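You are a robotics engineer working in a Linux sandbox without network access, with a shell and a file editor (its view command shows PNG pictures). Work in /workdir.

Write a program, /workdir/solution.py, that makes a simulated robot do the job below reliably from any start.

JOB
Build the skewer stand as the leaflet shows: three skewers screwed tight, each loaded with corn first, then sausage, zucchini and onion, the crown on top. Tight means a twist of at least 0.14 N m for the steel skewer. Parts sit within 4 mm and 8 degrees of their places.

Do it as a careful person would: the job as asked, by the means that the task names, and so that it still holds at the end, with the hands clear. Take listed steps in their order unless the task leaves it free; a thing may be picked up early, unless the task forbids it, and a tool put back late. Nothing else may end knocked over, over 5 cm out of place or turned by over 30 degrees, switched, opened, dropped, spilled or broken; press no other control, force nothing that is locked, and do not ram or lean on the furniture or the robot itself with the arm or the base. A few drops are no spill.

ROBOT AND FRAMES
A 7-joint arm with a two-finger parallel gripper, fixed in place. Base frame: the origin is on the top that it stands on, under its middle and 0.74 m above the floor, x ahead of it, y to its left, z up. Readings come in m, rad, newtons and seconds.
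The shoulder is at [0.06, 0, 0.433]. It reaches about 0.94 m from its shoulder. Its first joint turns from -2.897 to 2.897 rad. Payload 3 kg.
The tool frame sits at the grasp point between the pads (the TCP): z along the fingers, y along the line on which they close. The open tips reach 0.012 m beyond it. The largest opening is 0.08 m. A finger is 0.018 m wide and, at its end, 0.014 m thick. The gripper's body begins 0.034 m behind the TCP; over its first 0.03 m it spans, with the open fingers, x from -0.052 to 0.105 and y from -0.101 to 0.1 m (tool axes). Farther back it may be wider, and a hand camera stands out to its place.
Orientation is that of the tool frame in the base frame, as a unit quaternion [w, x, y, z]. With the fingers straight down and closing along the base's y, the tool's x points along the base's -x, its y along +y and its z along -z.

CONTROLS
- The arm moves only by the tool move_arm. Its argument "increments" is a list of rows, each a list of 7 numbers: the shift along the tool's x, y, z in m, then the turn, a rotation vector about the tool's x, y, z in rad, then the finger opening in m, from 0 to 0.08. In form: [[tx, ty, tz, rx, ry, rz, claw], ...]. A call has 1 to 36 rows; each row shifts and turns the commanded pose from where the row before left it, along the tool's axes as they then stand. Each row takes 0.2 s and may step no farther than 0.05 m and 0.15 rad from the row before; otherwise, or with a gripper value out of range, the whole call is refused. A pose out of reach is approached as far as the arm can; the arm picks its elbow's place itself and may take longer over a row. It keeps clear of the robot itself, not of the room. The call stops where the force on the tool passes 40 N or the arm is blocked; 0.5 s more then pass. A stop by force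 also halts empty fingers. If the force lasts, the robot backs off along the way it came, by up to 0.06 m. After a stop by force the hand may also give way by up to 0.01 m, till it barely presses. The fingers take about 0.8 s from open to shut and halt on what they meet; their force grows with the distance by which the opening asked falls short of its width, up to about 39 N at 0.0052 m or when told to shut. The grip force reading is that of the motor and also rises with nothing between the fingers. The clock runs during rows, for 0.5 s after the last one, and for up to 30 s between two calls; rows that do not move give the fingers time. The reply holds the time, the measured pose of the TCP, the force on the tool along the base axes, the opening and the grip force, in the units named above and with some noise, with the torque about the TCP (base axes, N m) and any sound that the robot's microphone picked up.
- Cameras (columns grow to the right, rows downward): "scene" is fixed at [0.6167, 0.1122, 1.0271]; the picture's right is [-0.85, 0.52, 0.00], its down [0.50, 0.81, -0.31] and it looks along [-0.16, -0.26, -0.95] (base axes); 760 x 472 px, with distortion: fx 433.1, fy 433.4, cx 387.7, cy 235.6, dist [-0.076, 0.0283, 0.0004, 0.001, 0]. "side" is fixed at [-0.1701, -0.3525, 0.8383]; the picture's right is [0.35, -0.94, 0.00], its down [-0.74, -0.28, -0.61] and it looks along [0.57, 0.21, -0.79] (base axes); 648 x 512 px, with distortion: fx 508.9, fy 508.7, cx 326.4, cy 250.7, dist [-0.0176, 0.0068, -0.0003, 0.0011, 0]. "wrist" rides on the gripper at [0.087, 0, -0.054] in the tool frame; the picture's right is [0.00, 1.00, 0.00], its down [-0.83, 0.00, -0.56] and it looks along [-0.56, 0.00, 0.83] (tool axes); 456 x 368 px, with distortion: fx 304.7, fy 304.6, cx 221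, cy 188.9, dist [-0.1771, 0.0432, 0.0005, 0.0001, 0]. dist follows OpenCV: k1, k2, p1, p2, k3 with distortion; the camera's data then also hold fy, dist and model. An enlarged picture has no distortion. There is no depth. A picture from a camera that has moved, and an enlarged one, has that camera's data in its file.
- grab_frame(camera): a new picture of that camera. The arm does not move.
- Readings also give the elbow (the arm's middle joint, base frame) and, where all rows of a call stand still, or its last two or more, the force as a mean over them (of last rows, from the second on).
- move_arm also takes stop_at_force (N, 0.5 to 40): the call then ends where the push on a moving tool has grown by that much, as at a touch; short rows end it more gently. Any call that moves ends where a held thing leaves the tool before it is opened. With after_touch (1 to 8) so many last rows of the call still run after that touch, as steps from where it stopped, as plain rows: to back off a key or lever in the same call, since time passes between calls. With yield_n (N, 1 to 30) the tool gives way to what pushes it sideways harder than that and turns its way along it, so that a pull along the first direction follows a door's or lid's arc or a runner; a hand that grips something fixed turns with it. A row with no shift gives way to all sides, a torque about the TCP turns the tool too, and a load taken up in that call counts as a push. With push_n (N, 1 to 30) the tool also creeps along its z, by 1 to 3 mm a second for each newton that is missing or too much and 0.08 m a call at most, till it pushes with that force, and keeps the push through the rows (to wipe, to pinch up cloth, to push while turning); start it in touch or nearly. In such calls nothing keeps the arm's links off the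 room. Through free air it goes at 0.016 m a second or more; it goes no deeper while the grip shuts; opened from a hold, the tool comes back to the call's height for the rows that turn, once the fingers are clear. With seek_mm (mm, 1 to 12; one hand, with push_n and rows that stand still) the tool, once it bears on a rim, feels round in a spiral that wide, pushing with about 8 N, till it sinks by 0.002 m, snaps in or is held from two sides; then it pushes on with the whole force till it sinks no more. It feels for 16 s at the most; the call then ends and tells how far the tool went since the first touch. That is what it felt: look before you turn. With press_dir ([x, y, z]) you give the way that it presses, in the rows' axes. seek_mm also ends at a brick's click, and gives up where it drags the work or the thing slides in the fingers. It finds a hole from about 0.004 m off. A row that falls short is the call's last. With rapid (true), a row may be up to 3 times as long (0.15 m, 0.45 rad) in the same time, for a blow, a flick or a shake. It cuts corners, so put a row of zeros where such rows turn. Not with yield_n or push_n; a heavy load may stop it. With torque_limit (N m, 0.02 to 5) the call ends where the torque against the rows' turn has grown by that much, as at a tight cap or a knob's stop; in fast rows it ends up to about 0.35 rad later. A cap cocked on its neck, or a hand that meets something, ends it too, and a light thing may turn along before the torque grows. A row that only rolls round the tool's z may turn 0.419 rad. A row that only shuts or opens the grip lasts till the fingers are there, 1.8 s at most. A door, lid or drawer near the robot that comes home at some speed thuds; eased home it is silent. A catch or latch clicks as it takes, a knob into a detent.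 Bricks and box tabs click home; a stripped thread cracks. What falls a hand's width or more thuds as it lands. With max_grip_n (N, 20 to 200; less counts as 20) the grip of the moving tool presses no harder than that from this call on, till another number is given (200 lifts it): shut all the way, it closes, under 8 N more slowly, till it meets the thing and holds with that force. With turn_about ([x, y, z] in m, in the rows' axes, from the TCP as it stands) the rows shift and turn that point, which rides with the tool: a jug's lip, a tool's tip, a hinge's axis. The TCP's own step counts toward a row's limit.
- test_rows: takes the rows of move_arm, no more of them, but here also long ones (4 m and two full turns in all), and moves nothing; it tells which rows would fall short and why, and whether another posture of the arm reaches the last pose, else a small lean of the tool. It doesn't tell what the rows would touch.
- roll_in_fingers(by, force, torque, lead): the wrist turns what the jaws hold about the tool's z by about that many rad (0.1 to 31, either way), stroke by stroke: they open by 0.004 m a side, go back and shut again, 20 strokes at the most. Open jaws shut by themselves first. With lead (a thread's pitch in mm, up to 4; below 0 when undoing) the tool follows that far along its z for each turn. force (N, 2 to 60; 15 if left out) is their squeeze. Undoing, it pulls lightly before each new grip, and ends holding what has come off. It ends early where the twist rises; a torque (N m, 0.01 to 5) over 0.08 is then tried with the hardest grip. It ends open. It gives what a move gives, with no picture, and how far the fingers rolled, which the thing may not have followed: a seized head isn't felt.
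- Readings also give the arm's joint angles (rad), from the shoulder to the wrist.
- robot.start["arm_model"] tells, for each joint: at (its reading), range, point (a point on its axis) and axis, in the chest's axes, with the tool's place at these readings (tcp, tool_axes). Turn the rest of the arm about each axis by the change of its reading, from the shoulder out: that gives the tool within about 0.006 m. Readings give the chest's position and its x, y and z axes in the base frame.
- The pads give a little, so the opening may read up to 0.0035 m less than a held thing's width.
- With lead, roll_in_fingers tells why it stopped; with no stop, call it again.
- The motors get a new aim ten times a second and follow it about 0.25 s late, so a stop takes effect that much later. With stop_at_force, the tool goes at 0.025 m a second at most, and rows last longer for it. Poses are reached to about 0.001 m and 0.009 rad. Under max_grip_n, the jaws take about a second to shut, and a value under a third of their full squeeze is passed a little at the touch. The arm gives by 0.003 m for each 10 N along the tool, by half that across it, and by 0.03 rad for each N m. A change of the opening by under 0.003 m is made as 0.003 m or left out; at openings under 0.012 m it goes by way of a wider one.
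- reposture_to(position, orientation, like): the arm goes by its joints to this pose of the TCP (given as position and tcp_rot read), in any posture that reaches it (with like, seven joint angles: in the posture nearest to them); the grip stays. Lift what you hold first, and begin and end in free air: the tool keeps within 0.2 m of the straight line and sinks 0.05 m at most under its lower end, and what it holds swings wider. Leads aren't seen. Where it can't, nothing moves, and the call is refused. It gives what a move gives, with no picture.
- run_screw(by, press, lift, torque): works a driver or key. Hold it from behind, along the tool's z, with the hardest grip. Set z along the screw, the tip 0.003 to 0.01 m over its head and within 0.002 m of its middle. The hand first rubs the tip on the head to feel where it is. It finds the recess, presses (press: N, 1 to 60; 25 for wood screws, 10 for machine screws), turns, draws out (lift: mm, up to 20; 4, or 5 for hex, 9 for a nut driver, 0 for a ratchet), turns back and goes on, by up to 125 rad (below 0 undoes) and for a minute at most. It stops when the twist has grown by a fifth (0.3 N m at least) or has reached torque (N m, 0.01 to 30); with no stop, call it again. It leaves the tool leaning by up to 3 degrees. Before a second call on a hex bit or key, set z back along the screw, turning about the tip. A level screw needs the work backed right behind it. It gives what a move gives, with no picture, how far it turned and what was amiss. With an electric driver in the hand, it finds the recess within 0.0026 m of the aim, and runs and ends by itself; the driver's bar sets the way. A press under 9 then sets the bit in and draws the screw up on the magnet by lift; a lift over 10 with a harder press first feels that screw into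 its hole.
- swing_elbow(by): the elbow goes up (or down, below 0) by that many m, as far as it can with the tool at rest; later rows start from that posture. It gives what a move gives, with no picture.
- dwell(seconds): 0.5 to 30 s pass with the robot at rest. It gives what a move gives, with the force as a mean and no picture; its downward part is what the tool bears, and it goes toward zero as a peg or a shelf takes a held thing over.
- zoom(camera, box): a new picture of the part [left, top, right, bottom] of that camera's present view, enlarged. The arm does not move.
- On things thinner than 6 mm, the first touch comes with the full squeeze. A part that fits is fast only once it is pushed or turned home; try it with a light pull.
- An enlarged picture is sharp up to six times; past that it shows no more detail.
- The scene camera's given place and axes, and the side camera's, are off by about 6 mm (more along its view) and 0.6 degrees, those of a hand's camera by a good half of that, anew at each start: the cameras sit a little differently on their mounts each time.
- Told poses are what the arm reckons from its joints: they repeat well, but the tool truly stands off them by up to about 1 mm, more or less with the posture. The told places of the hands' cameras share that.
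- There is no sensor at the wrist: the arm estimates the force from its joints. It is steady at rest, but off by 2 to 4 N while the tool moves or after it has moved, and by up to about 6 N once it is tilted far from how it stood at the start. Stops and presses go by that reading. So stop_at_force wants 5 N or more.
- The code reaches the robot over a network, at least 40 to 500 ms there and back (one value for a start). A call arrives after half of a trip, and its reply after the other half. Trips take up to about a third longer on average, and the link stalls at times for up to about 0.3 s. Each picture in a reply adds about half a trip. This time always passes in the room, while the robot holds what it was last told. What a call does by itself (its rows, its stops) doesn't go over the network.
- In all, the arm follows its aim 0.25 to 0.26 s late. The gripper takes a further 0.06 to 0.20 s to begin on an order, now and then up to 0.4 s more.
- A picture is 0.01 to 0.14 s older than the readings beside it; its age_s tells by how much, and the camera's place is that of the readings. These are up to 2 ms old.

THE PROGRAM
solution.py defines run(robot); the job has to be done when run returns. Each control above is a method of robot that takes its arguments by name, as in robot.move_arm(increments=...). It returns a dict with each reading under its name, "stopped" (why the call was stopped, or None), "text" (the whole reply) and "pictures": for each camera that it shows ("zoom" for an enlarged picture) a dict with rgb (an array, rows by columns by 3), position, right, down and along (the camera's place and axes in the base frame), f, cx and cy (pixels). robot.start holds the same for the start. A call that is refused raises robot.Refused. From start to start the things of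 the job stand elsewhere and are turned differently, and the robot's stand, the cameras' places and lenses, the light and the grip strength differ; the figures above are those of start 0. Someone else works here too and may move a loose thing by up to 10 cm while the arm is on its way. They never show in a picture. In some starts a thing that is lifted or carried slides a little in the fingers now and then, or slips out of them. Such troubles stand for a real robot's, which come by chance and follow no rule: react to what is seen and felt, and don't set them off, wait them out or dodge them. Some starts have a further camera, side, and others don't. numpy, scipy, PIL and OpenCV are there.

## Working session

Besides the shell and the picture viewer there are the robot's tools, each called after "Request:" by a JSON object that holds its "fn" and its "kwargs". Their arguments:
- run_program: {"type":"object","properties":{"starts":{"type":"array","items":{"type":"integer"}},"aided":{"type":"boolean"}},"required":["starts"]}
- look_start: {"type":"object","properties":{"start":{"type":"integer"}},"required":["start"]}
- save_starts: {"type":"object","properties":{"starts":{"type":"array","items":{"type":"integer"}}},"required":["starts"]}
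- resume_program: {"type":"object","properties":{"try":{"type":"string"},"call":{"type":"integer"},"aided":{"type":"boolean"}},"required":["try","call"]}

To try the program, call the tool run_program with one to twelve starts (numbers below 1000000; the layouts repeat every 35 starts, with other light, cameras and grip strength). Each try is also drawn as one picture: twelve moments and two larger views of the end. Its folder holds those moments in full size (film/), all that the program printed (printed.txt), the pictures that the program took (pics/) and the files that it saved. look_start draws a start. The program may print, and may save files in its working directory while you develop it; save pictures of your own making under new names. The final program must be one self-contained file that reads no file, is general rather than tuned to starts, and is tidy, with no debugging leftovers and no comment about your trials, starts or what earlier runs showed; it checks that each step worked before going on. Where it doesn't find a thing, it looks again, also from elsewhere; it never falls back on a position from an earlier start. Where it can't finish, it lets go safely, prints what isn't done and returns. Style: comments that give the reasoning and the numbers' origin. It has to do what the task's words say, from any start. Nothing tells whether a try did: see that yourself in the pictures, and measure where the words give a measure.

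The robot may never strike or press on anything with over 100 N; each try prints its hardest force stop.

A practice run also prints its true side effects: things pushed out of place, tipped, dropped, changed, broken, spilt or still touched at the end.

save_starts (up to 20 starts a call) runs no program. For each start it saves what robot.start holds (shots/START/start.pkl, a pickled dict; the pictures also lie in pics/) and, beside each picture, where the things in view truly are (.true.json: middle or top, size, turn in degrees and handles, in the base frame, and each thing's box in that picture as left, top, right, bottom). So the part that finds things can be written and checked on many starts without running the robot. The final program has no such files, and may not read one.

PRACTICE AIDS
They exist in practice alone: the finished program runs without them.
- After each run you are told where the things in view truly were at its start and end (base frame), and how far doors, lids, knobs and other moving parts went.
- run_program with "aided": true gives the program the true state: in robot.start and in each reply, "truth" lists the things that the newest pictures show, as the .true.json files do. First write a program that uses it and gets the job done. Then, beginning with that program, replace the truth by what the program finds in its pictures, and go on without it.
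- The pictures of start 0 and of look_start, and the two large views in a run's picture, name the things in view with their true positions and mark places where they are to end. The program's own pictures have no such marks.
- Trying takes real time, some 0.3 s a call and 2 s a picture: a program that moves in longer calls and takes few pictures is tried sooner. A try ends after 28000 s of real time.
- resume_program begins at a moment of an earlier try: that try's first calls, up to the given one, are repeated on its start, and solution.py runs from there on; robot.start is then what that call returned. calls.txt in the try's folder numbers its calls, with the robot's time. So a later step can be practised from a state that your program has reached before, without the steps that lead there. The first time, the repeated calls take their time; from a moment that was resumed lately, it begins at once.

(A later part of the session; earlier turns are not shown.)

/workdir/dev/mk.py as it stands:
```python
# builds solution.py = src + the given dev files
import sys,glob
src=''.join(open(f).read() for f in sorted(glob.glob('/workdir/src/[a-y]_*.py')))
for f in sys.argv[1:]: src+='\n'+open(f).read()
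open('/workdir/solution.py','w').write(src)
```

Request:
{"fn": "run_program", "kwargs": {"starts": [178,179,180,181,182,183], "aided": true}}

```text
start 178: the program ran to its end; ended at 1908 s after 872 calls; force stops 0; side effects: none; picture: runs/076_start178/film.png
truly, at the start (base frame, m): skewer pan middle [0.28, -0.313, 0.013], turned 180.0 degrees; corn wheel middle [0.591, -0.26, 0.023], turned -168.0 degrees; sausage slice middle [0.471, -0.379, 0.022], turned 180.0 degrees; zucchini slice middle [0.673, -0.431, 0.011], turned -149.0 degrees; onion slice middle [0.587, -0.433, 0.021], turned 38.0 degrees; corn wheel middle [0.286, -0.161, 0.014], turned 100.0 degrees; sausage slice middle [0.609, -0.574, 0.013], turned -57.0 degrees; zucchini slice middle [0.553, -0.339, 0.02], turned 68.0 degrees; onion slice middle [0.418, -0.219, 0.021], turned 123.0 degrees; corn wheel middle [0.368, -0.044, 0.014], turned 117.0 degrees; sausage slice middle [0.681, -0.305, 0.013], turned -16.0 degrees; zucchini slice middle [0.657, -0.161, 0.011], turned -7.0 degrees; onion slice middle [0.254, -0.452, 0.012], turned -110.0 degrees; skewer crown middle [0.075, -0.235, 0.017], turned 180.0 degrees; steel skewer middle [0.114, -0.416, 0.078], turned -167.0 degrees; steel skewer middle [0.074, -0.466, 0.078], turned 169.0 degrees
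truly, at the end (base frame, m): skewer pan middle [0.279, -0.312, 0.013], turned 179.0 degrees; corn wheel middle [0.315, -0.304, 0.046], turned -146.0 degrees; sausage slice middle [0.243, -0.302, 0.073], turned 163.0 degrees; zucchini slice middle [0.278, -0.365, 0.097], turned -52.0 degrees; onion slice middle [0.315, -0.304, 0.12], turned -24.0 degrees; corn wheel middle [0.242, -0.302, 0.046], turned 143.0 degrees; sausage slice middle [0.315, -0.304, 0.073], turned 83.0 degrees; zucchini slice middle [0.243, -0.302, 0.097], turned 78.0 degrees; onion slice middle [0.278, -0.365, 0.12], turned -22.0 degrees; corn wheel middle [0.278, -0.366, 0.046], turned -30.0 degrees; sausage slice middle [0.278, -0.365, 0.073], turned 103.0 degrees; zucchini slice middle [0.316, -0.303, 0.097], turned -101.0 degrees; onion slice middle [0.242, -0.302, 0.12], turned -70.0 degrees; skewer crown middle [0.279, -0.334, 0.149], turned 179.0 degrees; steel skewer middle [0.243, -0.302, 0.092], turned -77.0 degrees; steel skewer middle [0.316, -0.303, 0.092], turned -127.0 degrees
Try 1 to screw on skewer 1 failed: stopped in row 4: the held thing left the tool; the commanded pose is now the measured one
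Try 1 to put corn on skewer 2 failed: dropped on purpose at 14 of 18
pinch plans 8 r 0.045 z 0.022 tilt 1
Try 1 to put sausage on skewer 2 failed: dropped on purpose at 10 of 14
pinch plans 3 r 0.055 z 0.020 tilt 86
Try 2 to put sausage on skewer 2 failed: stopped in row 5: the held thing left the tool; the commanded pose is now the measured one
Try 1 to put zucchini on skewer 1 failed: dropped on purpose at 13 of 20
Try 2 to put zucchini on skewer 1 failed: stopped in row 7: the held thing left the tool; the commanded pose is now the measured one
Try 1 to put zucchini on skewer 3 failed: dropped on purpose at 16 of 19
Try 2 to put zucchini on skewer 3 failed: stopped in row 6: the held thing left the tool; the commanded pose is now the measured one
Try 1 to put onion on skewer 2 failed: dropped on purpose at 7 of 9
Try 2 to put onion on skewer 2 failed: stopped in row 21: the held thing left the tool; the commanded pose is now the measured one
Try 1 to put the crown on failed: dropped on purpose at 7 of 8
threaded itself
done

start 179: the program ran to its end; ended at 2249 s after 943 calls; force stops 0; side effects: none; picture: runs/076_start179/film.png
truly, at the start (base frame, m): skewer pan middle [0.338, -0.161, 0.013], turned -175.0 degrees; corn wheel middle [0.637, -0.101, 0.023], turned 162.0 degrees; sausage slice middle [0.713, 0.029, 0.013], turned 1.0 degrees; zucchini slice middle [0.388, 0.113, 0.011], turned -152.0 degrees; onion slice middle [0.632, -0.18, 0.021], turned -58.0 degrees; corn wheel middle [0.66, 0.093, 0.014], turned 164.0 degrees; sausage slice middle [0.393, -0.309, 0.013], turned -150.0 degrees; zucchini slice middle [0.674, -0.423, 0.011], turned 129.0 degrees; onion slice middle [0.725, -0.293, 0.012], turned 150.0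 degrees; corn wheel middle [0.591, -0.369, 0.014], turned 54.0 degrees; sausage slice middle [0.722, -0.147, 0.013], turned -32.0 degrees; zucchini slice middle [0.328, 0.02, 0.011], turned -71.0 degrees; onion slice middle [0.614, -0.277, 0.021], turned 96.0 degrees; skewer crown middle [0.174, -0.194, 0.017], turned 172.0 degrees; steel skewer middle [0.26, -0.306, 0.078], turned -151.0 degrees; steel skewer middle [0.191, -0.279, 0.078], turned -165.0 degrees
truly, at the end (base frame, m): skewer pan middle [0.338, -0.16, 0.013], turned -175.0 degrees; corn wheel middle [0.302, -0.153, 0.046], turned -171.0 degrees; sausage slice middle [0.374, -0.148, 0.073], turned -69.0 degrees; zucchini slice middle [0.343, -0.213, 0.097], turned 168.0 degrees; onion slice middle [0.302, -0.154, 0.12], turned -114.0 degrees; corn wheel middle [0.373, -0.147, 0.046], turned 132.0 degrees; sausage slice middle [0.302, -0.153, 0.073], turned -87.0 degrees; zucchini slice middle [0.373, -0.148, 0.097], turned 97.0 degrees; onion slice middle [0.374, -0.148, 0.12], turned -168.0 degrees; corn wheel middle [0.343, -0.213, 0.046], turned -2.0 degrees; sausage slice middle [0.343, -0.213, 0.073], turned 70.0 degrees; zucchini slice middle [0.301, -0.153, 0.097], turned 171.0 degrees; onion slice middle [0.343, -0.213, 0.12], turned 53.0 degrees; skewer crown middle [0.212, -0.332, 0.017], turned 58.0 degrees; steel skewer middle [0.301, -0.154, 0.092], turned -70.0 degrees; steel skewer middle [0.343, -0.214, 0.092], turned -84.0 degrees
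Try 1 to put corn on skewer 2 failed: dropped on purpose at 6 of 9
Try 1 to put sausage on skewer 2 failed: dropped on purpose at 15 of 16
threaded itself
Try 1 to put zucchini on skewer 1 failed: dropped on purpose at 4 of 6
Try 1 to put zucchini on skewer 3 failed: dropped on purpose at 9 of 12
Try 1 to put onion on skewer 2 failed: dropped on purpose at 15 of 17
Try 1 to put the crown on failed: dropped on purpose at 4 of 7
Try 2 to put the crown on failed: no crown is to be seen
Try 3 to put the crown on failed: no crown is to be seen
Try 4 to put the crown on failed: no crown is to be seen
FAILED put the crown on

start 180: the program ran to its end; ended at 2083 s after 991 calls; force stops 0; side effects: none; picture: runs/076_start180/film.png
truly, at the start (base frame, m): skewer pan middle [0.322, 0.11, 0.013], turned -141.0 degrees; corn wheel middle [0.694, 0.416, 0.014], turned 125.0 degrees; sausage slice middle [0.779, 0.318, 0.013], turned -66.0 degrees; zucchini slice middle [0.506, 0.054, 0.011], turned 131.0 degrees; onion slice middle [0.663, 0.339, 0.021], turned 91.0 degrees; corn wheel middle [0.389, 0.481, 0.014], turned 2.0 degrees; sausage slice middle [0.452, 0.285, 0.022], turned -24.0 degrees; zucchini slice middle [0.787, 0.158, 0.011], turned 64.0 degrees; onion slice middle [0.666, 0.189, 0.021], turned -131.0 degrees; corn wheel middle [0.485, 0.436, 0.014], turned 30.0 degrees; sausage slice middle [0.496, 0.232, 0.022], turned 128.0 degrees; zucchini slice middle [0.528, 0.322, 0.02], turned -168.0 degrees; onion slice middle [0.597, 0.107, 0.021], turned -155.0 degrees; skewer crown middle [0.369, -0.281, 0.017], turned -174.0 degrees; steel skewer middle [0.406, -0.018, 0.078], turned -127.0 degrees; steel skewer middle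 [0.283, -0.043, 0.078], turned -118.0 degrees
truly, at the end (base frame, m): skewer pan middle [0.319, 0.108, 0.013], turned -142.0 degrees; corn wheel middle [0.342, 0.139, 0.046], turned -55.0 degrees; sausage slice middle [0.353, 0.066, 0.073], turned 16.0 degrees; zucchini slice middle [0.284, 0.093, 0.097], turned 158.0 degrees; onion slice middle [0.343, 0.138, 0.12], turned -176.0 degrees; corn wheel middle [0.353, 0.066, 0.046], turned -107.0 degrees; sausage slice middle [0.343, 0.138, 0.073], turned 13.0 degrees; zucchini slice middle [0.343, 0.138, 0.097], turned 13.0 degrees; onion slice middle [0.353, 0.066, 0.12], turned 95.0 degrees; corn wheel middle [0.285, 0.093, 0.046], turned -83.0 degrees; sausage slice middle [0.285, 0.094, 0.073], turned -179.0 degrees; zucchini slice middle [0.353, 0.066, 0.097], turned -174.0 degrees; onion slice middle [0.285, 0.094, 0.12], turned 116.0 degrees; skewer crown middle [0.352, 0.128, 0.149], turned -28.0 degrees; steel skewer middle [0.285, 0.093, 0.092], turned -37.0 degrees; steel skewer middle [0.352, 0.066, 0.092], turned -108.0 degrees
Try 1 to screw on skewer 2 failed: stopped in row 4: the held thing left the tool; the commanded pose is now the measured one
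Try 1 to screw on skewer 3 failed: stopped in row 4: the held thing left the tool; the commanded pose is now the measured one
Try 1 to put corn on skewer 2 failed: dropped on purpose at 11 of 14
Try 1 to put sausage on skewer 2 failed: dropped on purpose at 6 of 9
pinch plans 0 r 0.039 z 0.018 tilt 89
Try 2 to put sausage on skewer 2 failed: there is no way to grip the fallen sausage
pinch plans 0 r 0.039 z 0.018 tilt 89
Try 1 to put sausage on skewer 3 failed: there is no way to grip the fallen sausage
pinch plans 0 r 0.039 z 0.020 tilt 87
Try 2 to put sausage on skewer 3 failed: there is no way to grip the fallen sausage
pinch plans 3 r 0.039 z 0.018 tilt 88
Try 1 to put zucchini on skewer 1 failed: dropped on purpose at 7 of 8
threaded itself
Try 1 to put zucchini on skewer 3 failed: dropped on purpose at 11 of 12
threaded itself
Try 1 to put onion on skewer 2 failed: dropped on purpose at 9 of 11
Try 1 to put onion on skewer 3 failed: stopped in row 5: the held thing left the tool; the commanded pose is now the measured one
Try 1 to put the crown on failed: there is no way to put the crown on
Try 2 to put the crown on failed: stopped in row 5: the held thing left the tool; the commanded pose is now the measured one
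Try 3 to put the crown on failed: dropped on purpose at 7 of 9
Try 4 to put the crown on failed: no crown is to be seen
FAILED put the crown on

start 181: the program ran to its end; ended at 1527 s after 730 calls; force stops 0; side effects: none; picture: runs/076_start181/film.png
truly, at the start (base frame, m): skewer pan middle [0.223, -0.344, 0.013], turned -174.0 degrees; corn wheel middle [0.385, -0.366, 0.023], turned 63.0 degrees; sausage slice middle [0.503, -0.542, 0.013], turned 51.0 degrees; zucchini slice middle [0.606, -0.243, 0.011], turned 159.0 degrees; onion slice middle [0.578, -0.554, 0.012], turned 112.0 degrees; corn wheel middle [0.445, -0.094, 0.014], turned 30.0 degrees; sausage slice middle [0.566, -0.161, 0.013], turned 85.0 degrees; zucchini slice middle [0.62, -0.397, 0.011], turned -29.0 degrees; onion slice middle [0.475, -0.24, 0.021], turned -169.0 degrees; corn wheel middle [0.266, -0.136, 0.014], turned 110.0 degrees; sausage slice middle [0.609, -0.313, 0.013], turned -154.0 degrees; zucchini slice middle [0.534, -0.347, 0.02], turned -37.0 degrees; onion slice middle [0.4, -0.284, 0.021], turned 42.0 degrees; skewer crown middle [-0.015, -0.328, 0.017], turned 174.0 degrees; steel skewer middle [0.064, -0.419, 0.078], turned -176.0 degrees; steel skewer middle [0.016, -0.418, 0.078], turned 175.0 degrees
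truly, at the end (base frame, m): skewer pan middle [0.226, -0.35, 0.013], turned -174.0 degrees; corn wheel middle [0.189, -0.344, 0.046], turned 24.0 degrees; sausage slice middle [0.189, -0.344, 0.073], turned 48.0 degrees; zucchini slice middle [0.262, -0.338, 0.097], turned 130.0 degrees; onion slice middle [0.261, -0.337, 0.12], turned 7.0 degrees; corn wheel middle [0.232, -0.403, 0.046], turned -137.0 degrees; sausage slice middle [0.232, -0.403, 0.073], turned 167.0 degrees; zucchini slice middle [0.232, -0.403, 0.097], turned 44.0 degrees; onion slice middle [0.231, -0.403, 0.12], turned -47.0 degrees; corn wheel middle [0.261, -0.337, 0.046], turned 20.0 degrees; sausage slice middle [0.262, -0.337, 0.073], turned 102.0 degrees; zucchini slice middle [0.189, -0.344, 0.097], turned 16.0 degrees; onion slice middle [0.189, -0.344, 0.12], turned 120.0 degrees; skewer crown middle [0.217, -0.357, 0.149], turned 66.0 degrees; steel skewer middle [0.189, -0.344, 0.092], turned -61.0 degrees; steel skewer middle [0.231, -0.404, 0.092], turned -64.0 degrees
Try 1 to put corn on skewer 2 failed: dropped on purpose at 7 of 11
Try 1 to put sausage on skewer 2 failed: dropped on purpose at 16 of 18
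pinch plans 6 r 0.060 z 0.021 tilt 89
Try 1 to put zucchini on skewer 1 failed: dropped on purpose at 7 of 12
Try 1 to put zucchini on skewer 3 failed: dropped on purpose at 15 of 19
Try 1 to put onion on skewer 2 failed: dropped on purpose at 17 of 18
threaded itself
Try 1 to put the crown on failed: dropped on purpose at 7 of 10
done

start 182: the program ran to its end; ended at 1376 s after 534 calls; force stops 0; side effects: none; picture: runs/076_start182/film.png
truly, at the start (base frame, m): skewer pan middle [0.312, -0.311, 0.013], turned -176.0 degrees; corn wheel middle [0.71, -0.324, 0.014], turned 106.0 degrees; sausage slice middle [0.548, -0.409, 0.022], turned 176.0 degrees; zucchini slice middle [0.578, -0.225, 0.02], turned 131.0 degrees; onion slice middle [0.48, -0.308, 0.021], turned 100.0 degrees; corn wheel middle [0.668, -0.093, 0.014], turned 138.0 degrees; sausage slice middle [0.314, -0.452, 0.013], turned -112.0 degrees; zucchini slice middle [0.388, -0.127, 0.011], turned -93.0 degrees; onion slice middle [0.717, -0.45, 0.012], turned 117.0 degrees; corn wheel middle [0.506, -0.111, 0.014], turned -91.0 degrees; sausage slice middle [0.209, -0.448, 0.013], turned -98.0 degrees; zucchini slice middle [0.467, -0.393, 0.02], turned 113.0 degrees; onion slice middle [0.647, -0.533, 0.012], turned 161.0 degrees; skewer crown middle [0.119, -0.296, 0.017], turned 175.0 degrees; steel skewer middle [0.172, -0.394, 0.078], turned -176.0 degrees; steel skewer middle [0.104, -0.421, 0.078], turned -179.0 degrees
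truly, at the end (base frame, m): skewer pan middle [0.312, -0.311, 0.013], turned -176.0 degrees; corn wheel middle [0.316, -0.324, 0.03], turned -118.0 degrees; sausage slice middle [0.548, -0.409, 0.022], turned 176.0 degrees; zucchini slice middle [0.578, -0.225, 0.02], turned 131.0 degrees; onion slice middle [0.48, -0.308, 0.021], turned 100.0 degrees; corn wheel middle [0.315, -0.364, 0.06], turned -89.0 degrees; sausage slice middle [0.314, -0.452, 0.013], turned -112.0 degrees; zucchini slice middle [0.388, -0.127, 0.011], turned -93.0 degrees; onion slice middle [0.717, -0.45, 0.012], turned 117.0 degrees; corn wheel middle [0.275, -0.304, 0.046], turned -125.0 degrees; sausage slice middle [0.209, -0.448, 0.013], turned -98.0 degrees; zucchini slice middle [0.467, -0.393, 0.02], turned 113.0 degrees; onion slice middle [0.647, -0.533, 0.012], turned 161.0 degrees; skewer crown middle [0.119, -0.296, 0.017], turned 175.0 degrees; steel skewer middle [0.275, -0.304, 0.092], turned 63.0 degrees; steel skewer middle [0.315, -0.364, 0.092], turned -121.0 degrees
Try 1 to put corn on skewer 2 failed: dropped on purpose at 14 of 15
The corn went on, but could not be seen in its place.
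Try 1 to put corn on skewer 3 failed: no corn is to be seen
Try 2 to put corn on skewer 3 failed: no corn is to be seen
Try 3 to put corn on skewer 3 failed: no corn is to be seen
pinch plans 0 r 0.004 z 0.032 tilt 87
Try 4 to put corn on skewer 3 failed: there is no way to grip the fallen corn
FAILED put corn on skewer 3

start 183: the program ran to its end; ended at 1480 s after 660 calls; force stops 0; side effects: none; picture: runs/076_start183/film.png
truly, at the start (base frame, m): skewer pan middle [0.289, 0.331, 0.013], turned -92.0 degrees; corn wheel middle [0.281, 0.576, 0.023], turned -10.0 degrees; sausage slice middle [0.139, 0.598, 0.013], turned -38.0 degrees; zucchini slice middle [0.434, 0.728, 0.011], turned -8.0 degrees; onion slice middle [0.143, 0.684, 0.012], turned 34.0 degrees; corn wheel middle [0.313, 0.504, 0.023], turned -83.0 degrees; sausage slice middle [0.314, 0.733, 0.013], turned 137.0 degrees; zucchini slice middle [0.055, 0.601, 0.011], turned 6.0 degrees; onion slice middle [0.438, 0.601, 0.021], turned -59.0 degrees; corn wheel middle [0.086, 0.507, 0.014], turned 0.0 degrees; sausage slice middle [0.43, 0.329, 0.013], turned -61.0 degrees; zucchini slice middle [0.076, 0.389, 0.011], turned 105.0 degrees; onion slice middle [0.409, 0.472, 0.021], turned 126.0 degrees; skewer crown middle [0.229, 0.107, 0.017], turned -93.0 degrees; steel skewer middle [0.422, 0.182, 0.078], turned -107.0 degrees; steel skewer middle [0.354, 0.053, 0.078], turned -85.0 degrees
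truly, at the end (base frame, m): skewer pan middle [0.289, 0.332, 0.013], turned -92.0 degrees; corn wheel middle [0.281, 0.369, 0.046], turned 68.0 degrees; sausage slice middle [0.281, 0.369, 0.073], turned -75.0 degrees; zucchini slice middle [0.343, 0.33, 0.097], turned 80.0 degrees; onion slice middle [0.143, 0.684, 0.012], turned 34.0 degrees; corn wheel middle [0.279, 0.296, 0.046], turned -168.0 degrees; sausage slice middle [0.343, 0.33, 0.073], turned -140.0 degrees; zucchini slice middle [0.278, 0.297, 0.097], turned 50.0 degrees; onion slice middle [0.438, 0.601, 0.021], turned -59.0 degrees; corn wheel middle [0.343, 0.329, 0.046], turned 95.0 degrees; sausage slice middle [0.279, 0.296, 0.073], turned -36.0 degrees; zucchini slice middle [0.265, 0.326, 0.03], turned 19.0 degrees; onion slice middle [0.409, 0.472, 0.021], turned 126.0 degrees; skewer crown middle [0.229, 0.107, 0.017], turned -93.0 degrees; steel skewer middle [0.278, 0.296, 0.092], turned 106.0 degrees; steel skewer middle [0.342, 0.33, 0.092], turned -9.0 degrees
Try 1 to screw on skewer 3 failed: stopped in row 7: the held thing left the tool; the commanded pose is now the measured one
Try 1 to put corn on skewer 2 failed: dropped on purpose at 11 of 18
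Try 1 to put sausage on skewer 2 failed: dropped on purpose at 14 of 20
pinch plans 0 r 0.044 z 0.019 tilt 88
Try 2 to put sausage on skewer 2 failed: there is no way to grip the fallen sausage
pinch plans 5 r 0.044 z 0.020 tilt 90
Try 1 to put zucchini on skewer 1 failed: dropped on purpose at 11 of 13
pinch plans 0 r 0.036 z 0.027 tilt 82
Try 2 to put zucchini on skewer 1 failed: there is no way to grip the fallen zucchini
pinch plans 0 r 0.036 z 0.028 tilt 81
Try 1 to put zucchini on skewer 3 failed: there is no way to grip the fallen zucchini
pinch plans 0 r 0.035 z 0.027 tilt 85
Try 2 to put zucchini on skewer 3 failed: there is no way to grip the fallen zucchini
pinch plans 0 r 0.036 z 0.025 tilt 88
Try 3 to put zucchini on skewer 3 failed: there is no way to grip the fallen zucchini
pinch plans 0 r 0.036 z 0.029 tilt 83
Try 4 to put zucchini on skewer 3 failed: there is no way to grip the fallen zucchini
FAILED put zucchini on skewer 3
```

```bash
cd /workdir && ls runs/076_start179 runs/076_start179/film; tail -22 runs/076_start179/trace.txt | cut -c1-220; echo; tail -32 runs/076_start180/trace.txt | cut -c1-220
```

```text
runs/076_start179:
calls.txt
fallen.pkl
film
film.png
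full.pkl
pics
printed.txt
solution.py
states.pkl
trace.txt

runs/076_start179/film:
00_0s.png
01_55s.png
02_113s.png
03_209s.png
04_336s.png
05_548s.png
06_761s.png
07_1046s.png
08_1289s.png
09_1589s.png
10_1857s.png
11_2249s.png
819/1868   elbow 0.24 -> 0.13 q3 -0.26 [-0.2  0.3 -0.8]
827/1896   elbow -0.24 -> -0.16 q3 -0.61 [ 0.3 -0.1 -0.2]
836/1928   elbow -0.93 -> -0.13 q3 0.28 [ 0.1 -0.4  0.4]
>> Try 2 to put the crown on failed: no crown is to be seen
847/1947   follow_pan [ 0.4 -0.3] 0.32 deg true-est [-1.   0.3  0. ] tilt 0
847/1947 LOAD crown 2
851/1958   elbow 0.37 -> 0.05 q3 -0.12 [-0.1 -0.5 -0.3]
859/1981   elbow -0.22 -> -0.13 q3 -0.51 [0.1 0.  0. ]
867/2012   elbow -0.56 -> -0.29 q3 0.58 [ 0.3  0.2 -0.1]
880/2057   elbow -0.24 -> -0.17 q3 -0.64 [0.1 0.  0. ]
889/2089   elbow -0.92 -> -0.14 q3 0.29 [0.1 0.  0.7]
>> Try 3 to put the crown on failed: no crown is to be seen
900/2108   follow_pan [0.1 0.2] -0.13 deg true-est [-1.1  0.1  0. ] tilt 0
900/2108 LOAD crown 2
904/2119   elbow 0.37 -> 0.07 q3 -0.18 [ 0.  -0.2 -0.2]
912/2142   elbow -0.24 -> -0.17 q3 -0.66 [-0.1  0.   0. ]
920/2172   elbow -0.46 -> -0.28 q3 0.56 [-0.5  0.2  0. ]
933/2217   elbow -0.27 -> -0.22 q3 -0.77 [ 0.1 -0.2 -0.1]
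942/2249   elbow -0.86 -> -0.28 q3 0.55 [ 0.3  0.1 -0.4]
>> Try 4 to put the crown on failed: no crown is to be seen
>> FAILED put the crown on
943/2249 END real 1493 cpu 134

832/1750   follow_pan [-0.1  0. ] 0.14 deg true-est [-0.5 -0.7  0. ] tilt 0
832/1750 SET_DOWN
836/1766   ! stopped in row 23: touch z 0.0266 F [-1.3, 1.1, 1.5]
836/1766   sink off [0.1 0.1] -> [ 18.1 222.3] z 0.0096
838/1769 LOAD crown 2
845/1778   locate 2 crown True [0.358 0.359 0.   ] tilt 0 true-est [ 0.7 -0.7  0. ] tilt 0
845/1778   plan gap 30 lean 0.45 r 0.47 twist 40 q3 0.12
849/1784   ! stopped in row 5: the held thing left the tool z 0.1711 F [-1.5, 0.7, 2.2]
>> Try 2 to put the crown on failed: stopped in row 5: the held thing left the tool; the commanded pose is now the measured one
860/1800   follow_pan [ 0.3 -0.2] 0.11 deg true-est [-0.7 -0.4  0. ] tilt 0
860/1800 LOAD crown 2
865/1807   locate 2 crown True [0.356 0.4   0.   ] tilt 0 true-est [-0.5 -0.1  0. ] tilt 0
865/1807   plan gap 30 lean 0.45 r 0.50 twist -92 q3 0.39
>> Try 3 to put the crown on failed: dropped on purpose at 7 of 9
881/1829   follow_pan [-0.2  0. ] 0.01 deg true-est [-0.5 -0.5  0. ] tilt 0
898/1850   in_place False looks 5 true-est [18.8 37.   0. ] tilt 0
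908/1880   elbow -0.43 -> -0.10 q3 0.40 [ 0.  -0.3  0.5]
917/1905   elbow -0.26 -> -0.14 q3 0.21 [-0.1  0.1 -0.1]
926/1922   elbow 0.40 -> 0.07 q3 0.29 [0.  0.1 0.1]
929/1930   elbow -0.33 -> -0.24 q3 0.48 [ 0.2 -0.1 -0.1]
936/1949   elbow -0.26 -> -0.15 q3 0.22 [-0.4  0.1 -0.1]
939/1958   elbow 0.47 -> 0.39 q3 -0.50 [-0.1  0.2  0.1]
948/1970   follow_pan [0.2 0.2] 0.02 deg true-est [-0.7 -0.7  0. ] tilt 0
948/1970 LOAD crown 2
953/1989   elbow 0.33 -> 0.22 q3 -0.31 [-0.2  0.3  0.2]
970/2033   elbow 0.45 -> 0.22 q3 -0.33 [0.2 0.2 0.2]
981/2059   elbow -0.57 -> -0.12 q3 -0.32 [ 0.3  0.4 -0.2]
981/2059   reposture from [-0.   -0.37 -0.32  2.64 -0.14  0.86 -0.89]
990/2082   elbow -0.53 -> -0.21 q3 0.43 [-0.4  0.3  0.5]
>> Try 4 to put the crown on failed: no crown is to be seen
>> FAILED put the crown on
991/2082 END real 1532 cpu 166
```

View /workdir/runs/076_start179/film.png

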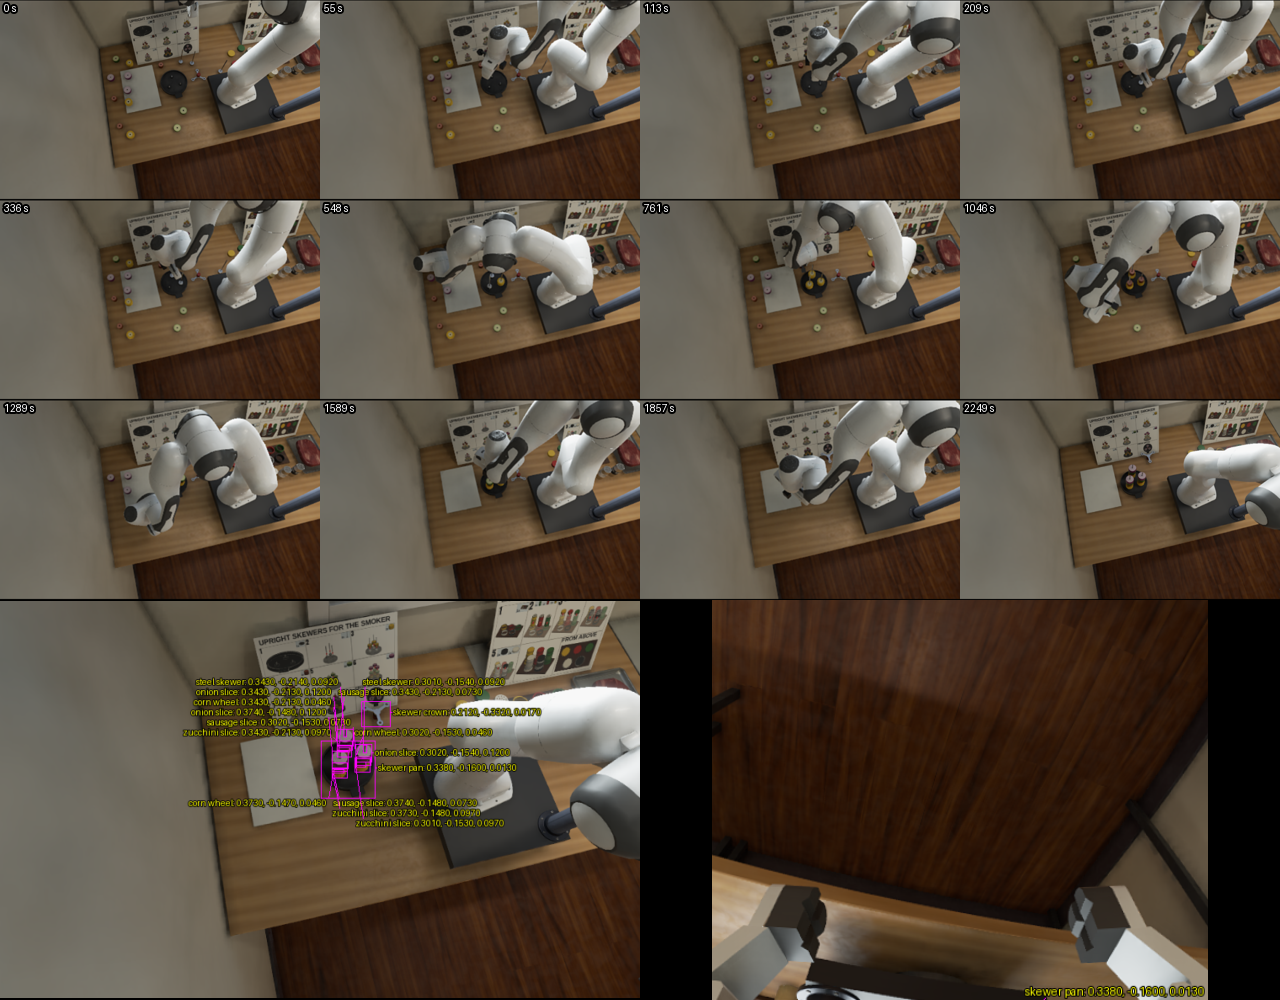

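```bash
cd /workdir && awk 'length>110{print FILENAME": "FNR}' src/*.py; python3 dev/mk.py dev/trace.py && python3 -c "import solution"
```

```text
(no output)
```

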